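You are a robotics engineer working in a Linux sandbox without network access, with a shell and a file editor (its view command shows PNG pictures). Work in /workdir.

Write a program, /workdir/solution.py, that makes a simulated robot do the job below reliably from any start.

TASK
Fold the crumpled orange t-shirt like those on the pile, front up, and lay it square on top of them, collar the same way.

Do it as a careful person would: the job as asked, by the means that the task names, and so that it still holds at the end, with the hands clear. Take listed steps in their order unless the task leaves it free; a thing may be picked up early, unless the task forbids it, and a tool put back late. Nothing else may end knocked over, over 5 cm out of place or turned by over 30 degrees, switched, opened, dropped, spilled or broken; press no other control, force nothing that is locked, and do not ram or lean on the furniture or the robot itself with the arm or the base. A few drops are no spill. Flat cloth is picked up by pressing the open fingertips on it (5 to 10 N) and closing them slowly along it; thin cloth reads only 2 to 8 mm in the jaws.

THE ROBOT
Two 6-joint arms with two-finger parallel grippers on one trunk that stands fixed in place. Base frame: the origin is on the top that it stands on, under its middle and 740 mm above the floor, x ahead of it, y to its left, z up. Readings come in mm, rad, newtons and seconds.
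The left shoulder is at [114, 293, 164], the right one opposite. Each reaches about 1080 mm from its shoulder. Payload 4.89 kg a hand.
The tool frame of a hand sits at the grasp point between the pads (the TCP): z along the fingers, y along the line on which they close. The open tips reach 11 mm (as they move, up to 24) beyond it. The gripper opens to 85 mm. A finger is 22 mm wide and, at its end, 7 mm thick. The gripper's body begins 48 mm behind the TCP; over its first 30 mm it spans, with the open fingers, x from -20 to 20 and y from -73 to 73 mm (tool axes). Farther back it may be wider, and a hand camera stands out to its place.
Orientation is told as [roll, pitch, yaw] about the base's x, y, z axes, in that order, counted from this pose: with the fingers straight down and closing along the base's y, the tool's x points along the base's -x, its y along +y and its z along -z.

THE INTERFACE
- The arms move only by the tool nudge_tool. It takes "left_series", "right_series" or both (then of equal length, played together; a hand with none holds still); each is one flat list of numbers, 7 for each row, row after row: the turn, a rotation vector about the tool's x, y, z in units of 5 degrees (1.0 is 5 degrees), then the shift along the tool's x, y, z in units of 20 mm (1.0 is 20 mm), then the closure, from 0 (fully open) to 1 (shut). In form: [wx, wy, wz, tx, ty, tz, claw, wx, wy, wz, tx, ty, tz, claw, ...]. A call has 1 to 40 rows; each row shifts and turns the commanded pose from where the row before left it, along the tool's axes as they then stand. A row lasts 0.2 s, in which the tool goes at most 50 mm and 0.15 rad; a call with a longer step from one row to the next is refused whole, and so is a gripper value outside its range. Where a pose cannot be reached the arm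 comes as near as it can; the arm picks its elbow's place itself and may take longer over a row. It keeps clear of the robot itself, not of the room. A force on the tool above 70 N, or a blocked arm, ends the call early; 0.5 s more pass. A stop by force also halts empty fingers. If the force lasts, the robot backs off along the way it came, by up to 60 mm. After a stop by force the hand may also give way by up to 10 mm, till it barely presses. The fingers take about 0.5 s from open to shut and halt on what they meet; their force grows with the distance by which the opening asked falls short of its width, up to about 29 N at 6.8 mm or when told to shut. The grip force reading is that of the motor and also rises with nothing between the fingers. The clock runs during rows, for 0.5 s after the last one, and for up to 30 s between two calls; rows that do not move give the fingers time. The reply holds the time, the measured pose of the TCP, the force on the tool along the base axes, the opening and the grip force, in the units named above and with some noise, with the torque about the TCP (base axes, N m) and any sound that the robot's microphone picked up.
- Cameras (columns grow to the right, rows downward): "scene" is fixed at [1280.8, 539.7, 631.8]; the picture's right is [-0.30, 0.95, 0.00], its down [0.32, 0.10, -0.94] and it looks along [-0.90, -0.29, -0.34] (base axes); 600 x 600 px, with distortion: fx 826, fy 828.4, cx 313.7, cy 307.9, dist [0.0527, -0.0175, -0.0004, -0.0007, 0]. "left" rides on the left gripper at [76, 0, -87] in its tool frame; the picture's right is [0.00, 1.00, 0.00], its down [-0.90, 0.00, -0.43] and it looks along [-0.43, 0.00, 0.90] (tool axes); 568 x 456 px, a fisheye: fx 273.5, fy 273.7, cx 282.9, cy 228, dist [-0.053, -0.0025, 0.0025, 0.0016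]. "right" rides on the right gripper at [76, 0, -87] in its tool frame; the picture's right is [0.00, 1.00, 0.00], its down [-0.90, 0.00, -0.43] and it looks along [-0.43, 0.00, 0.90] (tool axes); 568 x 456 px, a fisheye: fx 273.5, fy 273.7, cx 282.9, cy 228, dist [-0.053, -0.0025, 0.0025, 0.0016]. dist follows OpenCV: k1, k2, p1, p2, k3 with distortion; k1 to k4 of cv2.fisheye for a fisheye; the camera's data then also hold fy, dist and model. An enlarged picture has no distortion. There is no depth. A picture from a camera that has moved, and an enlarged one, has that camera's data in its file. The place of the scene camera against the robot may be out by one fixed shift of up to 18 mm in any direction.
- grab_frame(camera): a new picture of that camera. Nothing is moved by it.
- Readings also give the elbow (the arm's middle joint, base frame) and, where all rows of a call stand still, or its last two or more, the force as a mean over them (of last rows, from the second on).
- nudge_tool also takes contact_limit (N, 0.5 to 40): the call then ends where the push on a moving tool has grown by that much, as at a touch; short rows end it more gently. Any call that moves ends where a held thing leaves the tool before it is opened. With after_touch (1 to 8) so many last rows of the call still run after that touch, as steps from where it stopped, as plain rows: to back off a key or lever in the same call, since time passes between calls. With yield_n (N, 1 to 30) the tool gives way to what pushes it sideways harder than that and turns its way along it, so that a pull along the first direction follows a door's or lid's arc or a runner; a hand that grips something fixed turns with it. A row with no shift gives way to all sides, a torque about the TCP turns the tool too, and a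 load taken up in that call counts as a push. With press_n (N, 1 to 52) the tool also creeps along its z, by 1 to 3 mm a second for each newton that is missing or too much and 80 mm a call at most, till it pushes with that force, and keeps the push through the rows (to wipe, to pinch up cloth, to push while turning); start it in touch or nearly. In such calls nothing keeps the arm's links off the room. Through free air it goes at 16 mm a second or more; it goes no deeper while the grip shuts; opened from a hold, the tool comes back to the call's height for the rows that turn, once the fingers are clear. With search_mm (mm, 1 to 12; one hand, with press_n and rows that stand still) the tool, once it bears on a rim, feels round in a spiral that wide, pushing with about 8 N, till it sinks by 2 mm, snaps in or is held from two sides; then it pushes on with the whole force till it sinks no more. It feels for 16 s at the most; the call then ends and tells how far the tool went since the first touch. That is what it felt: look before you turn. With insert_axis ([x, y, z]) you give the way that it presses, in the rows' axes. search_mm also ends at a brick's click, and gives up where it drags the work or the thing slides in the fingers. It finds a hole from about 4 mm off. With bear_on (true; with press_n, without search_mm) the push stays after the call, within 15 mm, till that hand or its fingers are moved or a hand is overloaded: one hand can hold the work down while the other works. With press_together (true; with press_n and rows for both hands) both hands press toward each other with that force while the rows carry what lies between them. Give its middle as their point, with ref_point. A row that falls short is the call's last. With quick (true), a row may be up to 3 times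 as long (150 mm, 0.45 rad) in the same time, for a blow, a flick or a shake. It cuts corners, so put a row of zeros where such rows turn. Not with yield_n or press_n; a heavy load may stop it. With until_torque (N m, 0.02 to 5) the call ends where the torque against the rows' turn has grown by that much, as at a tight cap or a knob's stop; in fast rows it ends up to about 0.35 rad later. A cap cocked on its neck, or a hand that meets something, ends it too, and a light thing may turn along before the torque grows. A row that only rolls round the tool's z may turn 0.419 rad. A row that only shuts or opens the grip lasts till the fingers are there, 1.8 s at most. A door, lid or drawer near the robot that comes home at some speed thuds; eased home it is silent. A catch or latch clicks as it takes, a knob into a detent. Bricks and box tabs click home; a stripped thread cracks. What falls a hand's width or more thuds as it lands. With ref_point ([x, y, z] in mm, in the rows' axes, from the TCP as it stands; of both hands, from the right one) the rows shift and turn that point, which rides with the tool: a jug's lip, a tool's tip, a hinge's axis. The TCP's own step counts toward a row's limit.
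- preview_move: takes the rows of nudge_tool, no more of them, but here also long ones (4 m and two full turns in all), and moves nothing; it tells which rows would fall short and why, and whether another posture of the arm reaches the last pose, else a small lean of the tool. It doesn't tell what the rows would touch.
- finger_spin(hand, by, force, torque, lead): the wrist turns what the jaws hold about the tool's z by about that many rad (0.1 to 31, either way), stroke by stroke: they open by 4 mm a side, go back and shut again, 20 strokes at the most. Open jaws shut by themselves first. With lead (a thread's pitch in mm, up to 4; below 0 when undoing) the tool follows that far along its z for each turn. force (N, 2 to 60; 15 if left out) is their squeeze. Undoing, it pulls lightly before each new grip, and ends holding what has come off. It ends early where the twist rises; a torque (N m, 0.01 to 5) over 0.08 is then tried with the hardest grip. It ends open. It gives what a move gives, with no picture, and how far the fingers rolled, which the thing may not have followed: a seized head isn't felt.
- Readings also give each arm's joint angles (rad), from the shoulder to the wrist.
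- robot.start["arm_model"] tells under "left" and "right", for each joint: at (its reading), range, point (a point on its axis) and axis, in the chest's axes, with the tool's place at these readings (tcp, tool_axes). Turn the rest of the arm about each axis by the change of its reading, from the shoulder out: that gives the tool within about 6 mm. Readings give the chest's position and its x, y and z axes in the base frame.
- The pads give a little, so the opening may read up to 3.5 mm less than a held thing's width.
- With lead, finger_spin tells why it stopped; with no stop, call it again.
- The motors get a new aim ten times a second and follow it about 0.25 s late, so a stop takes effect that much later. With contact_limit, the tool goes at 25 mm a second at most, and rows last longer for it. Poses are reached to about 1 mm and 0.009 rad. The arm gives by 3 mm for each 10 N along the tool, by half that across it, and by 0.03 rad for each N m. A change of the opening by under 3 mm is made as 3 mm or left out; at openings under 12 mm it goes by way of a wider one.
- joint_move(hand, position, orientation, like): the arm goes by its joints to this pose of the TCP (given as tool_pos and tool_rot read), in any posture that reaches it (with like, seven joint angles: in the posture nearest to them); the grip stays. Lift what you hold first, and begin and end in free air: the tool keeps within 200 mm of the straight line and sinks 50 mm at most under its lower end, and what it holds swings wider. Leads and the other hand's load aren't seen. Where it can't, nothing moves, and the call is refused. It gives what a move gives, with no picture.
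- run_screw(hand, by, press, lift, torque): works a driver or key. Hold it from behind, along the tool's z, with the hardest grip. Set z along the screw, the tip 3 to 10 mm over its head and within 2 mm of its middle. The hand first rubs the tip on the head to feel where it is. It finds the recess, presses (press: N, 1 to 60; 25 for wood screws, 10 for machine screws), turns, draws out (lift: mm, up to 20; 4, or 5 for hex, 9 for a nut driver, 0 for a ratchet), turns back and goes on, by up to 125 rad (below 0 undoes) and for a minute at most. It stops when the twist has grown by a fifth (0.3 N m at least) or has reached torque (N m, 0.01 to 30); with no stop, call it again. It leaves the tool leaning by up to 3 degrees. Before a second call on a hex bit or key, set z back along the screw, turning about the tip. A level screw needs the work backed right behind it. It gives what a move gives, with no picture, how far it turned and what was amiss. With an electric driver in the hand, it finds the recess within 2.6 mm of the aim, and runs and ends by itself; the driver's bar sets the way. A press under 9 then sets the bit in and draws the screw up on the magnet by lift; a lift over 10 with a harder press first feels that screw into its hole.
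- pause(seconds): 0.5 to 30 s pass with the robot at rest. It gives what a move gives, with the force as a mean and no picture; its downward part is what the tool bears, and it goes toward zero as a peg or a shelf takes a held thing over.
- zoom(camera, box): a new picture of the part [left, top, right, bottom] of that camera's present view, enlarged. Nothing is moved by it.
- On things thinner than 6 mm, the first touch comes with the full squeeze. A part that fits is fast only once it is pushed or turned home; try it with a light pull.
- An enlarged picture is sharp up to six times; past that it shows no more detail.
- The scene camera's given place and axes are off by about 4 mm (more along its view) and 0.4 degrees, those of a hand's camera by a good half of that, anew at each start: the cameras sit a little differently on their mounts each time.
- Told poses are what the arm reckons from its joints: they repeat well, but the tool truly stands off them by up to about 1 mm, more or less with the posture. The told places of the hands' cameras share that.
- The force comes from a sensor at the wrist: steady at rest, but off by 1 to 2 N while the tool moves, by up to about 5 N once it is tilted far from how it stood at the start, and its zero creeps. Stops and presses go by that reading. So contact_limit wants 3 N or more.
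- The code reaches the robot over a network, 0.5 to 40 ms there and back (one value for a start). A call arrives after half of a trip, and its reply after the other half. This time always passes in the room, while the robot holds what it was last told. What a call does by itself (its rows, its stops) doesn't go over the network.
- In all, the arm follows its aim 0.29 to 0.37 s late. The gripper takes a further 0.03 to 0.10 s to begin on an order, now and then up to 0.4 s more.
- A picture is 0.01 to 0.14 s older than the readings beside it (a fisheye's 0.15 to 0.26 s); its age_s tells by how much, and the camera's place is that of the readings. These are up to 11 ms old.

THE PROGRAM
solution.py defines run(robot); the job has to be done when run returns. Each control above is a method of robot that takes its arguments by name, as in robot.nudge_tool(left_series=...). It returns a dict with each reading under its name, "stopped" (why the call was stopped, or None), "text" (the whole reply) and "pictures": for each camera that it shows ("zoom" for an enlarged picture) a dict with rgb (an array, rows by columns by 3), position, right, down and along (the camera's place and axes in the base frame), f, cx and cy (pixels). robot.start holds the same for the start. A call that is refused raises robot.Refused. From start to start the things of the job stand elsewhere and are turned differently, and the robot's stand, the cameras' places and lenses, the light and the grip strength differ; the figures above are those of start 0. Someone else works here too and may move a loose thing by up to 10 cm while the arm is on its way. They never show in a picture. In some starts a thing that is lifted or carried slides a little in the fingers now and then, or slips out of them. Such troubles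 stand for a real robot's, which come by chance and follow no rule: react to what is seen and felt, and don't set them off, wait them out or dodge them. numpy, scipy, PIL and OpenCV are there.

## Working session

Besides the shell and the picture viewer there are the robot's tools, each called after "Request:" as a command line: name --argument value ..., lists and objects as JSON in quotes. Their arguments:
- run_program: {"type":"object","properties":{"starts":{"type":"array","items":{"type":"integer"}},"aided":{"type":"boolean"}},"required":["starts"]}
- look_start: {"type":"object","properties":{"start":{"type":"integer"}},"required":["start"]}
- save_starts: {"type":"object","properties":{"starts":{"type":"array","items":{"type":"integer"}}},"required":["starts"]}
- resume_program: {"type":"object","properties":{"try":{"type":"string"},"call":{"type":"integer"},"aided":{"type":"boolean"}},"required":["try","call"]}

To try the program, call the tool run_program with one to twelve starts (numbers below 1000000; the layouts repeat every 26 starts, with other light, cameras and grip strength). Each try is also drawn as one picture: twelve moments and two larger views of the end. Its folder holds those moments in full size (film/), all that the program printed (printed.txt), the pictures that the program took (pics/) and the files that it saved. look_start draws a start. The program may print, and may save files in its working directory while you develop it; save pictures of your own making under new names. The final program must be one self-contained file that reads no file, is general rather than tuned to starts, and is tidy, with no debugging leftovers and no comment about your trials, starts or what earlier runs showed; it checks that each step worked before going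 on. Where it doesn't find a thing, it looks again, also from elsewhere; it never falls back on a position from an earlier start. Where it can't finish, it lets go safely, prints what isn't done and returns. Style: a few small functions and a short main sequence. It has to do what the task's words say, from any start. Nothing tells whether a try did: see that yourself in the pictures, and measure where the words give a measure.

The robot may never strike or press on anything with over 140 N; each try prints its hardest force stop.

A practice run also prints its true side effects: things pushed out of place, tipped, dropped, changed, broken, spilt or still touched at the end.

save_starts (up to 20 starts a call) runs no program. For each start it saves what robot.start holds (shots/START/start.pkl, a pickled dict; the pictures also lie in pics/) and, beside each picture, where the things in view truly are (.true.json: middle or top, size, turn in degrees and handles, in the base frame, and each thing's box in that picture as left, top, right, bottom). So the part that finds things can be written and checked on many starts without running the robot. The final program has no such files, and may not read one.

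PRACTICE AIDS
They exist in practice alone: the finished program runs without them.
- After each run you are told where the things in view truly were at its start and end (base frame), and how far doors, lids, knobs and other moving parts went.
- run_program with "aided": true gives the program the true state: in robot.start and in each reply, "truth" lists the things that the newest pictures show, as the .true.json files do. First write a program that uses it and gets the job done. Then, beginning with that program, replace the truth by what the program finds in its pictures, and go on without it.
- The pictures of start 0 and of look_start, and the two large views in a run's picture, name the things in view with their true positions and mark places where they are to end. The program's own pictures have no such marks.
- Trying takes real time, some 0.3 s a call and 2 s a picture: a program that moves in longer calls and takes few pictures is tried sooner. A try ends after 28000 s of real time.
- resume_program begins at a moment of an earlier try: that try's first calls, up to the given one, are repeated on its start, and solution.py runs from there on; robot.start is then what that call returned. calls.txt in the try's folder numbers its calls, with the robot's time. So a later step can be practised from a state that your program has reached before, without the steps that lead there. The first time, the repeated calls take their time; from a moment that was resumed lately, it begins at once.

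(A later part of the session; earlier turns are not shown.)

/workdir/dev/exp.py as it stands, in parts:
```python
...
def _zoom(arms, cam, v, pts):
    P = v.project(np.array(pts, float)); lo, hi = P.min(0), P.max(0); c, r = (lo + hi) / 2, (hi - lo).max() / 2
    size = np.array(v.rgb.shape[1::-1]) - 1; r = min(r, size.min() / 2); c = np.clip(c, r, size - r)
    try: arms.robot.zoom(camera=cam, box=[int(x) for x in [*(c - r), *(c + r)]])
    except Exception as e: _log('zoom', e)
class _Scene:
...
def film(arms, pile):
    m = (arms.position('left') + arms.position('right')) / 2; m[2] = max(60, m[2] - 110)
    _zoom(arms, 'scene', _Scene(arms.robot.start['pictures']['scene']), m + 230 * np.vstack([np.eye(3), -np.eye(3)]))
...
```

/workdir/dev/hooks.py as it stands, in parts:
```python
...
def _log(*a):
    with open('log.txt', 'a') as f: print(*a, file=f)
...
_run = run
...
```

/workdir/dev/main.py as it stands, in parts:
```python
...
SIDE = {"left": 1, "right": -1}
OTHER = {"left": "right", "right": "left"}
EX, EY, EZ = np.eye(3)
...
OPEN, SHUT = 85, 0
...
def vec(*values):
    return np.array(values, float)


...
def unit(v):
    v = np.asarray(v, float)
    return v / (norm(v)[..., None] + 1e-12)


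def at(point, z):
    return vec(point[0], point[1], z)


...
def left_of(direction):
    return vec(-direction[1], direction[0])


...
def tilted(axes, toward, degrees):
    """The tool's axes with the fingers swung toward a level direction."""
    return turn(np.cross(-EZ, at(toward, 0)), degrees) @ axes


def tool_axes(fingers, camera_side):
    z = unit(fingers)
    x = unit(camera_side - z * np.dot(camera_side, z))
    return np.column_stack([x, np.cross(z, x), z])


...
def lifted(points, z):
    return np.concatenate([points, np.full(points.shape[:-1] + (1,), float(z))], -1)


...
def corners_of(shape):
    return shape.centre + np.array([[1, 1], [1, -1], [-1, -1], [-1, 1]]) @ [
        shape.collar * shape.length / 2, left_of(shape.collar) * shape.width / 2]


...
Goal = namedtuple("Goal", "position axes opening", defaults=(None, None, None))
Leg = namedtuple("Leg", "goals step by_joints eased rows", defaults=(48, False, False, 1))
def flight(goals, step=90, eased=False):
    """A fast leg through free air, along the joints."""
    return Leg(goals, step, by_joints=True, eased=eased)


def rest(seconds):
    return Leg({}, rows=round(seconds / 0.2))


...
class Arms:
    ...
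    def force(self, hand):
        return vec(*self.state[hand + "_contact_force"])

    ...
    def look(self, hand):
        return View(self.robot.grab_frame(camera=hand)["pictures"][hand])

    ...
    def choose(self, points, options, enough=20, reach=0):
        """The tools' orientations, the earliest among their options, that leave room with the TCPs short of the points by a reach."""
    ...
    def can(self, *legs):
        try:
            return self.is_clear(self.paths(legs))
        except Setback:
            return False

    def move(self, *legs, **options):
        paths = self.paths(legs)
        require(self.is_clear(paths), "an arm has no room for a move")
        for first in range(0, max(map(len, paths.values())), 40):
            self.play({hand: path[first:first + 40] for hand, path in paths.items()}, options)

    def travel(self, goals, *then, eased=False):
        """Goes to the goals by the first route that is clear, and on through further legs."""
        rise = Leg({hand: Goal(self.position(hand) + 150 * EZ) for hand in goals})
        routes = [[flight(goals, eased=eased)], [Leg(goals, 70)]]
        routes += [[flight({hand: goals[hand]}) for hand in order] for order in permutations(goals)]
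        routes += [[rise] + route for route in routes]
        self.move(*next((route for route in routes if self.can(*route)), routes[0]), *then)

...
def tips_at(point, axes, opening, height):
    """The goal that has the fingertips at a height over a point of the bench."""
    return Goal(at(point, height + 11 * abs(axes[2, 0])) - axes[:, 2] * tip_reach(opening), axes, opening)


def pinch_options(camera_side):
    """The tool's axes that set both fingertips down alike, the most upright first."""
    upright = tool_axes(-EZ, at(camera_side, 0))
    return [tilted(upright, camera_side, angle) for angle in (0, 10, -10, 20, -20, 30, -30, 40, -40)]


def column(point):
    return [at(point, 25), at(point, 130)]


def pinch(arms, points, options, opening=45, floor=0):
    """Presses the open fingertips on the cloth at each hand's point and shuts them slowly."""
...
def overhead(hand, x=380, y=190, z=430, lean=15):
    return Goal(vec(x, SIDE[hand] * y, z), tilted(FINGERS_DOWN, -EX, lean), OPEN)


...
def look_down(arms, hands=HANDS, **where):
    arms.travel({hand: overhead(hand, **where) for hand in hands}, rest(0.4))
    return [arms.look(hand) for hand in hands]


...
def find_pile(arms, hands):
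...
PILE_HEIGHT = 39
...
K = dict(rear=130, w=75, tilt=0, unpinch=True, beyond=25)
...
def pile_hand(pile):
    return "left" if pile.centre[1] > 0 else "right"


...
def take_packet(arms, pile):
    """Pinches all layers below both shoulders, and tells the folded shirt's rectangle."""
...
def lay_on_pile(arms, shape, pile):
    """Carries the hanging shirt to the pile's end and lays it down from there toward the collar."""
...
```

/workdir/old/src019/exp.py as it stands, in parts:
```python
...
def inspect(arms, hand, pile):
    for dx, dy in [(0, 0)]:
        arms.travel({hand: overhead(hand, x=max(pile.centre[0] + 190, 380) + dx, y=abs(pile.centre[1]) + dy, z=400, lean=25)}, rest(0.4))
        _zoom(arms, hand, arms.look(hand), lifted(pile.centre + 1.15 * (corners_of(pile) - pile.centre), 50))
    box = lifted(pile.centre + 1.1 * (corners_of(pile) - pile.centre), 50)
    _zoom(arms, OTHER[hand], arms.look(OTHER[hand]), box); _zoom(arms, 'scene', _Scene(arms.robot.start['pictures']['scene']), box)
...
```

```bash
cd /workdir && cat src/f_fold.py src/g_stack.py; cat dev/hooks.py dev/exp.py dev/build.sh
```

```text
# ---------------------------------------------------------------- folding

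SHIRT_LENGTH, STRIPE_LENGTH = 670, 300
INNER_CREASE = 120


def line_end(shirt, through, direction):
    return shirt.end(through, direction, 3) - 21 * direction


def side_line(shirt, collar_hand):
    """The ends of a line just inside the side that lies flat."""
    hem = shirt.points[np.argmax(shirt.points @ [1, -SIDE[collar_hand]])]
    body = shirt.points[shirt.points[:, 0] < hem[0] + 40]
    corners = {collar_hand: body[np.argmax(body @ [1, SIDE[collar_hand] / 2])], OTHER[collar_hand]: hem}
    ends = {hand: line_end(shirt, corners[hand] - vec(30, 0), vec(0, side)) for hand, side in SIDE.items()}
    require(shirt.area > 120000 and norm(ends["left"] - ends["right"]) > 480, "the shirt does not lie open")
    return ends


def fold_line(shirt, collar_hand, width):
    """The ends of the outer lengthwise fold, which lies square to the stripes; None unless the front is up and flat."""
    if len(shirt.stripes) < 600:
        return None
    stripes = shirt.stripes[shirt.stripes[:, 0] > shirt.stripes[:, 0].max() - 150]
    along = min(map(heading, np.arange(70, 110, 0.5)), key=lambda way: np.ptp(np.percentile(stripes @ way, [1, 99])))
    out, down = -left_of(along), -SIDE[collar_hand] * along
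    through = out * (np.percentile(stripes @ out, 99) + 3 - (STRIPE_LENGTH - width) / 2) + along * (stripes @ along).mean()
    hem = shirt.end(through + 10 * out, down, 3) - shirt.end(through - 60 * out, down, 3)
    ends = {hand: line_end(shirt, through, side * unit(along + left_of(unit(hem)))) for hand, side in SIDE.items()}
    return ends if norm(ends["left"] - ends["right"]) > 565 else None


@insistent
def take_side(arms, collar_hand, width):
    """Pinches both ends of the first fold, or else of the free side, and tells whether it was the fold."""
    shirt = find_shirt(arms, 5)
    fold = fold_line(shirt, collar_hand, width)
    ends = fold or side_line(shirt, collar_hand)
    pinch(arms, ends, {hand: pinch_options(unit(ends[hand] - ends[OTHER[hand]])) for hand in HANDS})
    return fold is not None


def turn_front_up(arms, collar_hand, edge, width):
    """Turns the shirt over from side to side until it is held by its first fold, front up."""
    span = lift_side(arms, 550)
    for _ in range(4):
        lay_open(arms, edge, span)
        at_fold = take_side(arms, collar_hand, width)
        span = lift_side(arms, arms.span() + 15)
        if at_fold:
            return
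    raise Setback("the shirt's front does not show")


def fold_sides(arms, width):
    """Lays the hanging shirt down in a zigzag, with both sides under it."""
    span, inner = arms.span() - 3, INNER_CREASE
    arms.move(Leg(held_out(arms, inner + 270, width + 270, span)), Leg(held_out(arms, inner + 120, width + 120, span, 35, -10), 35),
              Leg(held_out(arms, inner, width, span, 60, -15), 35), Leg(held_out(arms, inner + 100, width - 80, span, 45, -10), 35),
              Leg(held_out(arms, inner + width, 32, span, 40), 35))
    release(arms, HANDS)


def checked_shape(patch, length, width):
    shape = folded_shape(patch)
    require(abs(shape.length - length) < 0.06 * length and abs(shape.width - width) < 20
            and patch.area > 0.82 * shape.length * shape.width, "a fold did not come out square")
    return shape


@insistent
def take_cross_fold(arms, collar_hand, edge, pile):
    """Pinches both ends of the cross fold, and tells the direction toward the collar."""
    strip = find_shirt(arms, 15)
    shape = checked_shape(strip, SHIRT_LENGTH, pile.width)
    along = shape.collar * np.sign(shape.collar[1])
    up, out = SIDE[collar_hand] * along, -left_of(along)
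    middle = shape.centre + up * (shape.length / 2 - pile.length - 4)
    ends = {collar_hand: strip.end(middle, out) - 30 * out, OTHER[collar_hand]: strip.end(middle, -out) + 30 * out}
    ends[collar_hand][0] = min(ends[collar_hand][0], edge - 12)
    pinch(arms, ends, dict.fromkeys(HANDS, pinch_options(-out)))
    return up


def fold_half(arms, up):
    """Rolls the cross fold up over the collar and back, which lays the hem's half under the front."""
    start = {hand: arms.pose(hand) for hand in HANDS}

    def leg(ahead, z, lean, step):
        return Leg(arms.fitted({hand: Goal(at(pose.position[:2] + (ahead - 105) * up, z), tilted(pose.axes, up, lean))
                                for hand, pose in start.items()}), step)

    arms.move(leg(45, 130, 0, 38), leg(260, 177, -5, 45), leg(400, 305, 10, 45), leg(180, 250, 25, 85), leg(70, 140, 20, 55),
              leg(10, 36, 0, 40), leg(-5, 34, 0, 25))
    release(arms, HANDS)


# ---------------------------------------------------------------- stacking

PILE_HEIGHT = 39
REACH = 1095
K = dict(rear=130, w=75, tilt=0, unpinch=True, beyond=25)


def sides_of(shape, pile):
    """For each hand, the direction toward the side of the folded shirt that it carries."""
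    return {hand: side * np.sign(pile.collar[0]) * left_of(shape.collar) for hand, side in SIDE.items()}


def pile_hand(pile):
    return "left" if pile.centre[1] > 0 else "right"


@insistent
def take_packet(arms, pile):
    """Pinches all layers below both shoulders, and tells the folded shirt's rectangle."""
    packet = find_shirt(arms, 20)
    shape = checked_shape(packet, pile.length, pile.width)
    middle = shape.centre + (shape.length / 2 - K["rear"] + K["w"] / 2) * shape.collar
    sides, near = sides_of(shape, pile), pile_hand(pile)
    options = dict.fromkeys(HANDS, pinch_options(sides[near]))
    options[OTHER[near]] = [tilted(options[near][0], sides[near], K["tilt"])] + options[near]
    pinch(arms, {hand: packet.end(middle, side) - 32 * side for hand, side in sides.items()}, options, K["w"], 4)
    return shape


def carried(arms, pile, middle, z, collar, span, pitch=0):
    """Goals that hold the folded shirt level. The fingers lean toward its collar, and toe in where an arm has to stretch."""
    sides, near = sides_of(pile._replace(collar=collar), pile), pile_hand(pile)
    tips = {hand: at(middle + side * span / 2, z) for hand, side in sides.items()}
    upright = tool_axes(-EZ, at(sides[near], 0))
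    options = dict.fromkeys(HANDS, [tilted(upright, collar, pitch + more) for more in (0, 15, -15, 30)] + pinch_options(sides[near]))
    toes = [heading(toe) @ [collar, sides[near]] for toe in range(40, 100, 2)]
    options[OTHER[near]] = ([tilted(upright, sides[near], K["tilt"])] + options[near]
                            + [tilted(tool_axes(-EZ, at(toe, 0)), toe, 70) for toe in toes])
    axes = arms.choose(tips, options, 10, tip_reach(SHUT))
    return {hand: Goal(tips[hand] - tip_reach(SHUT) * axes[hand][:, 2], axes[hand]) for hand in HANDS}


def lay_on_pile(arms, shape, pile):
    """Carries the hanging shirt to the pile's end and lays it down from there toward the collar."""
    tips = [(arms.position(hand) + tip_reach(SHUT) * arms.axes(hand)[:, 2])[:2] for hand in HANDS]
    grip, span, drop = np.mean(tips, 0), norm(tips[0] - tips[1]) - 3, shape.length - K["rear"]
    end = pile.centre - pile.length / 2 * pile.collar
    farthest = SHOULDER[0] + np.sqrt(REACH ** 2 - (abs(end[1]) - span / 2 - SHOULDER[1]) ** 2)

    def over_pile(ahead, z, step):
        return flight(carried(arms, pile, end + ahead * pile.collar, PILE_HEIGHT + z, pile.collar, span, 40 * ahead / drop), step)

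    arms.move(Leg(carried(arms, pile, grip - 40 * shape.collar, 130, shape.collar, span), 35),
              Leg(carried(arms, pile, grip - 130 * shape.collar, drop + 60, shape.collar, span), 45))
    film(arms, pile)
    arms.move(Leg(carried(arms, pile, vec(370, 0.15 * end[1]), drop + 80, unit(shape.collar + pile.collar), span), 50),
              Leg(carried(arms, pile, vec(440, 0.45 * end[1]), drop + 80, pile.collar, span), 60),
              flight(carried(arms, pile, vec(440, 0.8 * end[1]), drop + 80, pile.collar, span), 60),
              over_pile(-min(K["beyond"], farthest - end[0]), drop + 25, 40), rest(0.4))
    film(arms, pile)
    arms.move(over_pile(0.3 * drop, 0.7 * drop, 35), over_pile(0.7 * drop, 0.4 * drop, 35))
    film(arms, pile)
    arms.move(over_pile(drop - 8, 36, 25))
    film(arms, pile)
    release(arms, HANDS)
    return end + (drop - 8) * pile.collar


def film(arms, pile):
    pass


def stack(arms, pile):
    lay_on_pile(arms, take_packet(arms, pile), pile)


# ---------------------------------------------------------------- the job

def fold_and_stack(arms, pile, edge):
    hand = spread_diagonal(arms, keep_one_hold(arms) or pick_up(arms, edge), edge)
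    lay_yoke(arms, hand, edge)
    take_shoulder(arms, hand)
    turn_front_up(arms, hand, edge, pile.width)
    fold_sides(arms, pile.width + 3)
    fold_half(arms, take_cross_fold(arms, hand, edge, pile))
    stack(arms, pile)


def run(robot):
    arms = Arms(robot)
    pile, edge = survey(arms)
    for attempt in range(K.get("attempts", 2)):
        try:
            fold_and_stack(arms, pile, edge)
            return
        except Setback as trouble:
            print("Starting again:", trouble)
            if arms.state["time"] > K.get("late", 80):
                return


# ================================================================ development hooks
import os, re, time, pickle, traceback, functools
np.set_printoptions(suppress=True, precision=1, linewidth=200)
def _log(*a):
    with open('log.txt', 'a') as f: print(*a, file=f)
class _Spy:
    def __init__(s, robot):
        s.r = robot; s.start = robot.start; s.Refused = robot.Refused; s.n = 0; s.calls = 0; s.t0 = time.time(); s.stage = ''
        if 'left_tool_pos' not in s.start: s.start = s.pause(seconds=0.5)
        s.st = s.start
    def truth(s, d):
        return next((t for t in d.get('truth', []) if t['name'] == 'orange t-shirt'), None)
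    def note(s, tag, st, hands=HANDS):
        s.st = st; s.calls += 1
        extra = [l[:120] for l in st['text'].split('\n') if not l.startswith(('time', 'left_', 'right_', 'chest', 'left joints allow', 'right joints allow', 'stop', 'hardest'))]
        _log(f"  #{s.calls} {tag} t={st['time']} r={time.time()-s.t0:.0f}", *[f"{h[0].upper()}{np.round(st[h+'_tool_pos']).astype(int)} F{np.array(st[h+'_contact_force'])} w{st[h+'_width']}" for h in hands], (st['stopped'] or '')[:90], *extra)
        return st
    def nudge_tool(s, **a):
        hands = [h for h in HANDS if h + '_series' in a]
        st = s.note(f"mv{len(a[hands[0]+'_series'])//7}", s.r.nudge_tool(**a), hands)
        if s.stage in FILM and len(a[hands[0]+'_series']) > 56: s.grab_frame('scene')
        return st
    def pause(s, **a): return s.note('pause', s.r.pause(**a))
    def joint_move(s, **a): return s.note('jm', s.r.joint_move(**a))
    def keep(s, r, key, name):
        s.calls += 1
        d = dict(r['pictures'][key]); t = d['truth'] = s.truth(r); d['things'] = r.get('truth')
        d['tcp'] = {h: (np.array(s.st[h + '_tool_pos']), np.array(s.st[h + '_tool_rot'])) for h in HANDS}
        pickle.dump(d, open(f'p{s.n:02d}_{name}_{s.stage}.pkl', 'wb'))
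        _log(f'  #{s.calls} p{s.n:02d} {name}', *([np.array(t['own_corners'] + [t['neck']]).astype(int).tolist(), t['top_z']] if t and name != 'right' else [])); s.n += 1
        return r
    def grab_frame(s, camera): return s.keep(s.r.grab_frame(camera=camera), camera, camera)
    def zoom(s, **a): return s.keep(s.r.zoom(**a), 'zoom', 'zoom')
def _trace(name, stage):
    f = globals().get(name)
    if f is None: return
    @functools.wraps(f)
    def g(*a, **k):
        if stage: _log('==', name); _spy.stage = name
        r = f(*a, **k)
        if r is not None: _log(' ', name, '->', re.sub(r'\s+', ' ', re.sub(r'np\.float\d+|array', '', re.sub(r'(\.\d)\d+', r'\1', str(r))))[:200])
        return r
    globals()[name] = g
_is_clear = Arms.is_clear
def _why(self, paths):
    ok = _is_clear(self, paths)
    if not ok:
        Q = {h: self.joints(h) for h in HANDS}; self.why = []
        for h, path in paths.items():
            Q[h] = joints_for(h, [p.position for p in path], [p.axes for p in path])
            m = {k: np.nan_to_num(v, nan=-999) for k, v in margins(h, Q[h], self.bounds).items()}; k = min(m, key=lambda k: m[k].min()); i = m[k].argmin()
            self.why.append((h, k, round(m[k][i]), f'{i}/{len(path)}', path[i].position, Q[h][i]))
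        self.why.append(('between', clearance_between(*Q.values()).min())); _spy.why = self.why
    return ok
Arms.is_clear = _why
_require = require
def require(condition, trouble):
    if not condition: _log('  !!', trouble, *(getattr(_spy, 'why', []) if 'no room' in trouble else []))
    _require(condition, trouble)
FILM = ()
_run = run
def run(robot):
    global _spy
    _spy = _Spy(robot)
    for n in STAGES: _trace(n, True)
    for n in TRACED: _trace(n, False)
    try: experiment(_spy, int(re.findall(r'start(\d+)', os.getcwd())[0]))
    except Exception: _log(traceback.format_exc()[-700:])
    _log('END', _spy.st['time'])
STAGES = 'survey pick_up spread_diagonal lay_yoke take_shoulder lay_open take_side fold_sides take_cross_fold fold_half take_packet lay_on_pile inspect wipe tug'.split()
TRACED = 'lowest_corner stretch side_line fold_line folded_shape bench_edge find_neck'.split()
FILM = ()
def _zoom(arms, cam, v, pts):
    P = v.project(np.array(pts, float)); lo, hi = P.min(0), P.max(0); c, r = (lo + hi) / 2, (hi - lo).max() / 2
    size = np.array(v.rgb.shape[1::-1]) - 1; r = min(r, size.min() / 2); c = np.clip(c, r, size - r)
    try: arms.robot.zoom(camera=cam, box=[int(x) for x in [*(c - r), *(c + r)]])
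    except Exception as e: _log('zoom', e)
class _Scene:
    def __init__(s, d): s.d = d; s.rgb = d['rgb']
    def project(s, P):
        d = s.d; l = (P - np.array(d['position'])) @ np.array([d['right'], d['down'], d['along']]).T
        return l[:, :2] / l[:, 2:] * d['f'] + [d['cx'], d['cy']]
def film(arms, pile):
    m = (arms.position('left') + arms.position('right')) / 2; m[2] = max(60, m[2] - 110)
    _zoom(arms, 'scene', _Scene(arms.robot.start['pictures']['scene']), m + 230 * np.vstack([np.eye(3), -np.eye(3)]))
def checked_shape(patch, length, width):
    shape = folded_shape(patch); _log('  fill', patch.area / shape.length / shape.width)
    require(abs(shape.length - length) < 0.15 * length and abs(shape.width - width) < 60, 'a fold did not come out square')
    return shape
def experiment(robot, k):
    _run(robot)
#!/bin/bash
cd /workdir; cat src/[a-z]_*.py > dev/main.py; cat dev/main.py dev/hooks.py dev/exp.py > solution.py
```

```bash
cd /workdir && cat old/src019/exp.py; cat dev/fake.py; cat dev/sheet.py dev/zs.py dev/tops.py dev/brief.sh; ls; ls runs 2>/dev/null | tail -30
```

```text
STAGES = 'survey pick_up spread_diagonal lay_yoke take_shoulder lay_open take_side fold_sides take_cross_fold fold_half take_collar lay_on_pile inspect'.split()
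TRACED = 'lowest_corner stretch side_line fold_line folded_shape bench_edge find_neck'.split()
FILM = ('take_shoulder', 'spread_diagonal', 'lay_on_pile')
def _zoom(arms, cam, v, pts):
    P = v.project(np.array(pts, float)); lo, hi = P.min(0), P.max(0); c, r = (lo + hi) / 2, (hi - lo).max() / 2
    size = np.array(v.rgb.shape[1::-1]) - 1; r = min(r, size.min() / 2); c = np.clip(c, r, size - r)
    try: arms.robot.zoom(camera=cam, box=[int(x) for x in [*(c - r), *(c + r)]])
    except Exception as e: _log('zoom', e)
class _Scene:
    def __init__(s, d): s.d = d; s.rgb = d['rgb']
    def project(s, P):
        d = s.d; l = (P - np.array(d['position'])) @ np.array([d['right'], d['down'], d['along']]).T
        return l[:, :2] / l[:, 2:] * d['f'] + [d['cx'], d['cy']]
def film(arms, hand, pile):
    other = OTHER[hand]; s = SIDE[hand]
    if arms.position(other)[1] * s < 100:
        for p, rise, spin in [((520, 330, 250), 70, 180), ((480, 280, 280), 65, 180), ((520, 330, 250), 35, 0), ((450, 200, 300), 35, 0), ((400, 150, 300), 35, 0)]:
            p = vec(*p) * [1, s, 1]; d = unit(pile.centre - 40 * pile.collar - p[:2])
            axes = tilted(tool_axes(-EZ, at(d if spin else -d, 0)), d, rise)
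            if arms.can(flight({other: Goal(p, axes, OPEN)})): arms.move(flight({other: Goal(p, axes, OPEN)})); break
    box = np.vstack([lifted(corners_of(pile), 30), arms.position(hand) + 30 * EZ])
    _zoom(arms, other, arms.look(other), box); _zoom(arms, 'scene', _Scene(arms.robot.start['pictures']['scene']), box)
def inspect(arms, hand, pile):
    for dx, dy in [(0, 0)]:
        arms.travel({hand: overhead(hand, x=max(pile.centre[0] + 190, 380) + dx, y=abs(pile.centre[1]) + dy, z=400, lean=25)}, rest(0.4))
        _zoom(arms, hand, arms.look(hand), lifted(pile.centre + 1.15 * (corners_of(pile) - pile.centre), 50))
    box = lifted(pile.centre + 1.1 * (corners_of(pile) - pile.centre), 50)
    _zoom(arms, OTHER[hand], arms.look(OTHER[hand]), box); _zoom(arms, 'scene', _Scene(arms.robot.start['pictures']['scene']), box)
HIGH = ((310, 250), (220, 180), (85, 150), (15, 65)); DIP = ((345, 240), (250, 115), (100, 155), (16, 68))
LAYS = [dict(depth=100, w=50, pitch=(0, 10, 35, 45), path=HIGH), dict(depth=100, w=45, pitch=(-15, 0, 50, 65), path=DIP),
        dict(depth=112, w=70, pitch=(-15, 0, 50, 65), path=DIP), dict(depth=95, w=45, pitch=(55, 55, 60, 60), path=HIGH)]
def stack(arms, pile):
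    hand = "left" if pile.centre[1] > 0 else "right"
    look_down(arms); pile = find_pile(arms, [hand]); K['late'] = 0
    shape, grip = take_collar(arms, hand, pile)
    lay_on_pile(arms, hand, shape, grip, pile); inspect(arms, hand, pile)
    for i in (1, 2):
        if arms.state['time'] > 215: break
        K.update(LAYS[(K['n'] + i) % 4]); _log('lay', (K['n'] + i) % 4)
        shape = pile._replace(length=shape.length); grip = shape.centre + (shape.length / 2 - K["depth"]) * shape.collar
        insistent(pinch)(arms, {hand: grip}, {hand: pinch_options(left_of(shape.collar))}, K["w"], 41)
        lay_on_pile(arms, hand, shape, grip, pile, 39); inspect(arms, hand, pile)
def checked_shape(patch, length, width):
    shape = folded_shape(patch); _log('  fill', patch.area / shape.length / shape.width)
    require(abs(shape.length - length) < 0.15 * length and abs(shape.width - width) < 60, 'a fold did not come out square')
    return shape
def experiment(robot, k):
    n = {27:0, 8:0, 17:3, 1:1, 1008:1, 7:1, 9:2, 1013:2, 12:2, 1014:3, 19:3, 11:0}.get(k, k % 4)
    K.update(LAYS[n], n=n, swing=0 if k in (8, 7, 26) else 28, first=70 if k in (27, 1008, 9, 1014) else 55); _log('variant', n, K)
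    _run(robot)
"""kinematic stand-in with crude pictures, for checking that the program's moves pass the guards"""
import sys,os,pickle,json,importlib; sys.path.insert(0,'/workdir/dev'); sys.path.insert(0,'/workdir')
import numpy as np, cv2
from scipy.spatial.transform import Rotation as Rot
from lib0 import Cam,unit,vec,R0
HANDS=('left','right'); norm=np.linalg.norm
def edge_of(k):
    k%=26; return 685 if k in(11,23) else 315 if k==4 else 365 if k==19 else 410 if k in(0,6,8,12,14,15,18,22,25) else 465
HALF=np.array([(0,19),(30,17),(55,10),(77,0),(90,15),(211,58),(370,170),(285,290),(237,280),(237,672)],float); SH=np.vstack([HALF,HALF[:0:-1]*[-1,1]])
def rect(u,a,b): return np.array([(-u,a),(u,a),(u,b),(-u,b)],float)
def stripes(u): return [rect(u,217,249),rect(u,271,304)]
class Fake:
    Refused=ValueError
    def __init__(s,k,S):
        j=k if os.path.exists(f'/workdir/shots/{k}') else k%26
        s.start=pickle.load(open(f'/workdir/shots/{j}/start.pkl','rb')); s.heap=json.load(open(f'/workdir/shots/{j}/pics/000_scene.true.json'))['things'][0]
        s.st=dict(s.start); s.st['text']=''; s.S=S; s.E=edge_of(k); s.Y=674 if k%26 in(7,9,10,17,19,20) else 724; s.rays={}; s.last=None; s.stage=None; s.lays=0; s.opened=0; s.collar='right'; s.rng=np.random.default_rng(k); s.off=s.rng.uniform([50,-35,675],[110,35,752])
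    def pose(s,h): return np.array(s.st[h+'_tool_pos']),Rot.from_euler('xyz',s.st[h+'_tool_rot']).as_matrix()@R0
    def sync(s):
        if s.stage!=s.S._spy.stage: s.stage=s.S._spy.stage; s.opened=0; s.lays+=s.stage=='lay_open'
    def nudge_tool(s,**a):
        s.sync(); st=s.st=dict(s.st); hs=[h for h in HANDS if h+'_series' in a]; rows={h:np.reshape(a[h+'_series'],(-1,7)) for h in hs}; n=len(rows[hs[0]]); assert n<=40
        lim=(150,.45) if a.get('quick') else (50,.15)
        for i in range(n):
            if 'contact_limit' in a and len(hs)==2 and norm(s.pose('left')[0]-s.pose('right')[0])>{'spread_diagonal':785}.get(s.stage,630): break
            for h in hs:
                p,R=s.pose(h); r=rows[h][i]
                assert norm(r[3:6])*20<=lim[0] and norm(np.radians(r[:3]*5))<=lim[1] and 0<=r[6]<=1,r
                p=p+R@r[3:6]*20; R=R@Rot.from_rotvec(np.radians(r[:3]*5)).as_matrix()
                if st[h+'_width']==4 and r[6]<.9: s.opened+=1
                st[h+'_tool_pos']=p; st[h+'_tool_rot']=Rot.from_matrix(R@R0).as_euler('xyz'); st[h+'_width']=round(max(4,85*(1-r[6])),1)
        st['time']=round(st['time']+n*.2+.6,1)
        return st
    def zoom(s,**a): return {'pictures':{'zoom':s.start['pictures']['scene']}}
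    def pause(s,seconds): s.st['time']+=seconds; return s.st
    def shapes(s):
        E=min(s.E,480); out=[]
        def put(poly,st,o,d,z): d=unit(d); A=np.array([[-d[1],d[0]],d]); out.append((poly@A+o,[x@A+o for x in st],z))
        if s.E<600: put(rect(140,0,355),stripes(141),vec(s.E-378,s.Y),vec(1,.02),38)
        else: put(rect(140,0,355),stripes(141),vec(311,-654),vec(-1,.02),38)
        g=s.stage
        inner=s.S.INNER_CREASE+8; sh=105
        if g in('survey','pick_up') and max(s.pose(h)[0][2] for h in HANDS)<800: out.append((np.array(s.heap['corners'])[:,:2],[],5))
        t=1 if s.collar=='left' else -1
        if g=='take_shoulder': put(SH,stripes(145),vec(235,40*t),vec(.91,-.42*t),5)
        if g=='take_side': put(np.maximum(SH,[-20,-99])*[t,1],[np.maximum(x,[30,-99])*[t,1] for x in stripes(150)]*(s.lays>(t>0)),vec(min(E,465)-257,340*t),vec(0,-t),5)
        if g=='take_cross_fold': put(rect(141,0,665),stripes(142),vec(inner+141,t*350),vec(0.01,-t),15)
        elif g=='take_packet': put(np.clip(SH,[-141,0],[141,346]),stripes(142),vec(inner+141,t*(330-sh)),vec(0.01,-t),20)
        return out
    def grab_frame(s,camera):
        s.sync(); d=dict(s.start['pictures'][camera])
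        if camera=='scene': return {'pictures':{camera:d}}
        p,R=s.pose(camera); d.update(position=p+R@vec(76,0,-87),right=R[:,1],down=R@unit([-.9,0,-.43]),along=R@unit([-.43,0,.9]))
        c=Cam(d)
        if camera not in s.rays: s.rays[camera]=c.ray(np.dstack(np.indices(d['rgb'].shape[:2])[::-1]))@c.A.T
        v=s.rays[camera]@c.A; im=np.zeros(v.shape,np.uint8)+150
        def on(z): return (c.p+v*((z-c.p[2])/np.minimum(v[...,2:],-1e-3)))[...,:2]
        if s.E<600: im[on(0)[...,0]<s.E]=180
        for poly,st,z in s.shapes():
            T=np.zeros((2400,2400),np.uint8); cv2.fillPoly(T,[(poly+1200).astype(np.int32)],1)
            for x in st: cv2.fillPoly(T,[(x+1200).astype(np.int32)],2)
            m=cv2.remap(T,np.clip(on(z)+1200,-5,3000).astype(np.float32),None,cv2.INTER_NEAREST); im[m==1]=(220,115,68); im[m==2]=210
        for h in HANDS:
            q=s.pose(h)[0]
            if q[2]>800:
                for t in np.arange(0,400,6.):
                    s.collar=h; z=s.pose(h)[1][:,2]*[1,1,0]; P=q-z*s.off[0]*(1-t/500)+np.cross(z,[0,0,1])*s.off[1]+vec(0,0,t-s.off[2]); cv2.circle(im,tuple(c.project(P).astype(int).tolist()),int((4+min(t*.5,60))*273/norm(P-c.p)),(150,75,45),-1)
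        d['rgb']=im; return {'pictures':{camera:d}}
if __name__=='__main__':
    import solution
    for k in sys.argv[1:]:
        importlib.reload(solution)
        d=f'/tmp/f_start{k}'; os.system(f'rm -rf {d}; mkdir -p {d}'); os.chdir(d); r=Fake(int(k),solution); solution.run(r)
        L=open('log.txt').read().split('\n'); print(k,r.E,r.stage,L[-2],*[l for l in L if '!!' in l or ('Error' in l)][:3])
import sys,glob,pickle,cv2,numpy as np,os
# usage: sheet.py run [pattern] [cols] [size]
run=sum([sorted(glob.glob(f'/workdir/runs/{x}')) for x in sys.argv[1].split(',')],[])
pat=sys.argv[2] if len(sys.argv)>2 else 'p*'
cols=int(sys.argv[3]) if len(sys.argv)>3 else 4
S=int(sys.argv[4]) if len(sys.argv)>4 else 420
ims=[]
for r in run:
  for f in sorted(set(sum([glob.glob(f'{r}/{p}.pkl') for p in pat.split(',')],[]))):
    im=pickle.load(open(f,'rb'))['rgb'][:,:,::-1]; k=S/max(im.shape[:2]); im=cv2.resize(im,None,fx=k,fy=k,interpolation=cv2.INTER_AREA)
    im=np.pad(im,((0,S-im.shape[0]),(0,S-im.shape[1]),(0,0)))
    cv2.putText(im,r.split('start')[-1]+' '+os.path.basename(f)[:-4],(4,16),0,0.5,(0,255,255),1); ims.append(im)
cols=min(cols,len(ims))
while len(ims)%cols: ims.append(ims[0]*0)
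cv2.imwrite('/workdir/view/a.png',np.vstack([np.hstack(ims[i:i+cols]) for i in range(0,len(ims),cols)]))
import pickle,glob,cv2,numpy as np,sys,os
sys.path.insert(0,'/workdir/dev')
from lib import *
# zs.py runglobs patterns cols size x y z radius : crops round a point
a=sys.argv; cols=int(a[3]); S=int(a[4]); P=np.array([float(v) for v in a[5:8]]); R=float(a[8]); ims=[]
for r in sum([sorted(glob.glob(f'/workdir/runs/{x}')) for x in a[1].split(',')],[]):
  for f in sorted(set(sum([glob.glob(f'{r}/{p}.pkl') for p in a[2].split(',')],[]))):
    c=load(f); m=c.project(P); k=S/2/(np.arctan(R/np.linalg.norm(P-c.p))*c.d['f'])
    im=cv2.warpAffine(c.d['rgb'][:,:,::-1],np.array([[k,0,S/2-k*m[0]],[0,k,S/2-k*m[1]]]),(S,S),flags=cv2.INTER_CUBIC)
    if c.A[1][2]>0.3: im=im[::-1,::-1].copy()
    cv2.putText(im,os.path.basename(r).replace('start','')+' '+os.path.basename(f)[:3],(4,16),0,.5,(0,255,255)); ims.append(im)
cols=min(cols,len(ims))
while len(ims)%cols: ims.append(ims[0]*0)
cv2.imwrite('/workdir/view/a.png',np.vstack([np.hstack(ims[i:i+cols]) for i in range(0,len(ims),cols)]))
import sys,glob; sys.path.insert(0,'/workdir/dev')
from lib import *
# tops.py runglob pattern cols res [x0 x1 y0 y1 z]
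a=sys.argv; cols=int(a[3]); res=float(a[4]); b=[float(x) for x in a[5:]] or [0,560,-450,450,5]
ims=[]
for r in sum([sorted(glob.glob(f'/workdir/runs/{x}')) for x in a[1].split(',')],[]):
  for f in sorted(set(sum([glob.glob(f'{r}/{p}.pkl') for p in a[2].split(',')],[]))):
    c=load(f); im=c.top(b[0:2],b[2:4],b[4],res)[:,:,::-1].copy()
    for x in np.arange(np.ceil(b[0]/100)*100,b[1],100):
        for y in np.arange(np.ceil(b[2]/100)*100,b[3],100): cv2.drawMarker(im,(int((y-b[2])/res),int((x-b[0])/res)),(255,0,0),0,9 if y==0 else 4)
    t=c.d.get('truth')
    if t:
        for n,p in zip(['H1','H2','S2','S1','N'],t['own_corners']+[t['neck']]):
            q=(int((p[1]-b[2])/res),int((p[0]-b[0])/res)); cv2.circle(im,q,2,(0,255,0),-1); cv2.putText(im,n,q,0,.4,(0,255,0),1)
    cv2.putText(im,r.split('start')[-1]+' '+os.path.basename(f)[:-4],(4,14),0,0.45,(0,255,255),1); ims.append(im)
cols=min(cols,len(ims))
while len(ims)%cols: ims.append(ims[0]*0)
cv2.imwrite('/workdir/view/b.png',np.vstack([np.hstack(ims[i:i+cols]) for i in range(0,len(ims),cols)]))
#!/bin/bash
for d in /workdir/runs/$1_*; do echo -n "${d##*start}: "; grep -E "^==|!!|stretch ->|END|fold_line|side_line|find_neck|folded_shape|^lay" $d/log.txt | tail -n +4 | sed -E 's/folded_shape -> Rectangle.*length=/[/; s/ width=//; s/(side_line|fold_line) -> .*/\1/; s/np.int64//; s/stretch ->//; s/find_neck ->//; s/ +/ /g; s/== (.{9}).*/\1/; s/== //' | cut -c1-70 | tr '\n' ';' | cut -c1-${2:-800}; echo; done
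dev
old
pics
runs
shots
solution.py
src
start0
view
018_start1013
018_start1014
018_start11
018_start12
018_start17
018_start19
018_start27
018_start7
018_start8
018_start9
019_start1
019_start1008
019_start1013
019_start1014
019_start11
019_start17
019_start19
019_start26
019_start27
019_start7
019_start8
019_start9
020_start0
020_start1
020_start6
020_start7
020_start8
021_start0
021_start1
021_start6
```

```bash
cd /workdir && python - <<'E'
s=open('dev/exp.py').read()
s=s[:s.index('def experiment')]
s+='''def inspect(arms, pile, scene=True):
    hand = pile_hand(pile)
    arms.travel({hand: overhead(hand, x=max(pile.centre[0] + 190, 380), y=abs(pile.centre[1]), z=400, lean=25)}, rest(0.4))
    _zoom(arms, hand, arms.look(hand), lifted(pile.centre + 1.15 * (corners_of(pile) - pile.centre), 50))
    box = lifted(pile.centre + 1.1 * (corners_of(pile) - pile.centre), 50)
    if scene:
        _zoom(arms, OTHER[hand], arms.look(OTHER[hand]), box); _zoom(arms, 'scene', _Scene(arms.robot.start['pictures']['scene']), box)
def watch(arms, pile):
    other = OTHER[pile_hand(pile)]; s = -SIDE[other]
    for p, rise, spin in [((520, 330, 250), 35, 0), ((450, 200, 300), 35, 0), ((400, 150, 300), 35, 0), ((400, 0, 300), 35, 0)]:
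        p = vec(*p) * [1, s, 1]; d = unit(pile.centre - 40 * pile.collar - p[:2])
        axes = tilted(tool_axes(-EZ, at(d, 0)), d, 75)
        if arms.can(flight({other: Goal(p, axes, OPEN)})): arms.move(flight({other: Goal(p, axes, OPEN)})); break
    else: _log('no watch pose')
def wipe(arms, pile, point, pull):
    hand = pile_hand(pile); end = point + pull * pile.collar
    options = [tilted(tool_axes(-EZ, SIDE[hand] * EY), -SIDE[hand] * EY, a) for a in (0, 10, 20, 30, 40)] + [tilted(tool_axes(-EZ, -SIDE[hand] * EY), -SIDE[hand] * EY, a) for a in (0, 10, 20, 30, 40)]
    axes = arms.choose({hand: column(point) + column(end)}, {hand: options})[hand]
    def tip(p, z): return {hand: tips_at(p, axes, SHUT, PILE_HEIGHT + z)}
    arms.travel(tip(point, 110), Leg(tip(point, 28), 45), Leg(tip(point, 10), 9))
    z = 10
    for _ in range(5):
        if arms.force(hand)[2] > 3: break
        z -= 2.5; arms.move(Leg(tip(point, z)))
    arms.move(Leg(tip(end, z), 12)); film(arms, pile)
    arms.move(Leg(tip(end, 110), 30))
def tug(arms, pile, point, pull):
    hand = pile_hand(pile); end = point + pull * pile.collar
    options = pinch_options(SIDE[hand] * EY) + pinch_options(-SIDE[hand] * EY)
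    axes = arms.choose({hand: column(point) + column(end)}, {hand: options})[hand]
    try: pinch(arms, {hand: point}, {hand: [axes]}, K['tw'], PILE_HEIGHT + 2)
    except Miss: _log('  tug missed'); return
    def tip(p, z, w=SHUT): return {hand: tips_at(p, axes, w, PILE_HEIGHT + z)}
    arms.move(Leg(tip(point + 20 * pile.collar, 25), 15), Leg(tip(end - K['tw'] / 2 * pile.collar, 14), 15)); film(arms, pile)
    arms.move(Leg(tip(end - K['tw'] / 2 * pile.collar, 5), 5), Leg(tip(end, 4, K['tw']), rows=5))
    arms.move(Leg(tip(end, 110, K['tw']), 30))
def stack(arms, pile):
    look_down(arms); pile = find_pile(arms, [pile_hand(pile)]); K['late'] = 0
    inspect(arms, pile, False)
    point = lay_on_pile(arms, take_packet(arms, pile), pile)
    watch(arms, pile); inspect(arms, pile)
    for side in (1, -1):
        globals()[K['fix']](arms, pile, point + 30 * pile.collar + side * 100 * left_of(pile.collar), K['w'] - 10)
    inspect(arms, pile)
def experiment(robot, k):
    order = [17, 27, 8, 1, 1008, 7, 9, 1013, 12, 1014, 26, 1006]
    n = order.index(k) if k in order else k
    K.update([dict(w=75, rear=130), dict(w=60, rear=130), dict(w=85, rear=135)][n % 3], tilt=(0, 45)[n // 2 % 2], fix=('wipe', 'tug')[n % 2], tw=34); _log('variant', K)
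    _run(robot)
'''
open('dev/exp.py','w').write(s)
E
bash dev/build.sh; (python dev/fake.py 17 27 8 &  python dev/fake.py 1 1008 7; wait); tail -60 /tmp/f_start27/log.txt
```

```text
17 465 inspect END 152.6
27 465 inspect END 150.6
8 410 inspect END 152.6
1 465 inspect END 151.0
1008 465 inspect END 152.6
7 465 inspect END 151.2
  #56 mv8 t=104.4 r=4 L[380 190 430] F[0. 0. 0.] w85.0 R[ 380 -190  430] F[0. 0. 0.] w85.0  
  #57 p16 left
  #58 p17 right
  #59 mv9 t=106.8 r=4 L[425 690 440] F[0. 0. 0.] w85.0  
  #60 p18 left
  folded_shape -> Rectangle(centre=([262. , 727.5]), collar=([-1., -0.]), length=363.9, width=286.8)
== inspect
  #61 mv3 t=108.0 r=4 L[452 727 400] F[0. 0. 0.] w85.0  
  #62 p19 left
  #63 p20 zoom
== take_packet
  #64 mv9 t=110.4 r=4 L[380 190 430] F[0. 0. 0.] w85.0 R[ 380 -190  430] F[0. 0. 0.] w85.0  
  #65 p21 left
  #66 p22 right
  folded_shape -> Rectangle(centre=([269.3, -51.7]), collar=([-0., -1.]), length=345.8, width=283.1)
  fill 0.924254032818281
  #67 mv11 t=113.2 r=5 L[ 160 -124   27] F[0. 0. 0.] w60.0 R[ 378 -125   27] F[0. 0. 0.] w60.0  
  #68 mv6 t=115.0 r=5 L[ 161 -124   29] F[0. 0. 0.] w4 R[ 379 -125   29] F[0. 0. 0.] w4  
  take_packet -> Rectangle(centre=([269.3, -51.7]), collar=([-0., -1.]), length=345.8, width=283.1)
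== lay_on_pile
  #69 mv8 t=117.2 r=5 L[163   6 300] F[0. 0. 0.] w4 R[378   5 300] F[0. 0. 0.] w4  
  #70 p23 zoom
  #71 mv22 t=122.2 r=5 L[394 838 303] F[0. 0. 0.] w4 R[392 600 288] F[0. 0. 0.] w4  
  #72 p24 zoom
  #73 mv7 t=124.2 r=5 L[302 836 146] F[0. 0. 0.] w4 R[303 600 133] F[0. 0. 0.] w4  
  #74 p25 zoom
  #75 mv4 t=125.6 r=5 L[249 835  94] F[0. 0. 0.] w4 R[249 600  83] F[0. 0. 0.] w4  
  #76 p26 zoom
  #77 mv7 t=127.6 r=5 L[286 835 181] F[0. 0. 0.] w40.0 R[276 551 144] F[0. 0. 0.] w40.0  
  lay_on_pile -> [236.1 727. ]
  #78 mv4 t=129.0 r=5 R[520 330 250] F[0. 0. 0.] w85.0  
== inspect
  #79 mv7 t=131.0 r=5 L[452 727 400] F[0. 0. 0.] w85.0  
  #80 p27 left
  #81 p28 zoom
  #82 p29 right
  #83 p30 zoom
  #84 p31 zoom
== tug
  #85 mv9 t=133.4 r=5 L[208 634  71] F[0. 0. 0.] w34.0  
  #86 mv6 t=135.2 r=5 L[208 635  68] F[0. 0. 0.] w4  
  #87 mv4 t=136.6 r=5 L[175 634  79] F[0. 0. 0.] w4  
  #88 p32 zoom
  #89 mv7 t=138.6 r=5 L[158 633  68] F[0. 0. 0.] w34.0  
  #90 mv4 t=140.0 r=5 L[158 633 174] F[0. 0. 0.] w34.0  
== tug
  #91 mv7 t=142.0 r=5 L[204 826  69] F[0. 0. 0.] w34.0  
  #92 mv6 t=143.8 r=5 L[204 827  66] F[0. 0. 0.] w4  
  #93 mv4 t=145.2 r=5 L[171 826  77] F[0. 0. 0.] w4  
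  #94 p33 zoom
  #95 mv7 t=147.2 r=5 L[154 825  66] F[0. 0. 0.] w34.0  
  #96 mv4 t=148.6 r=5 L[154 825 172] F[0. 0. 0.] w34.0  
== inspect
  #97 mv7 t=150.6 r=5 L[452 727 400] F[0. 0. 0.] w85.0  
  #98 p34 left
  #99 p35 zoom
  #100 p36 right
  #101 p37 zoom
  #102 p38 zoom
END 150.6
```

```bash
cd /workdir && (python dev/fake.py 9 1013 12 &  python dev/fake.py 1014 26 1006; wait); mkdir -p old/src022; cp src/*.py dev/exp.py old/src022/
```

```text
1014 410 inspect END 151.4
26 410 inspect END 151.8
1006 410 inspect END 151.4
9 465 inspect END 152.4
1013 410 inspect END 150.6
12 410 inspect END 152.8
```

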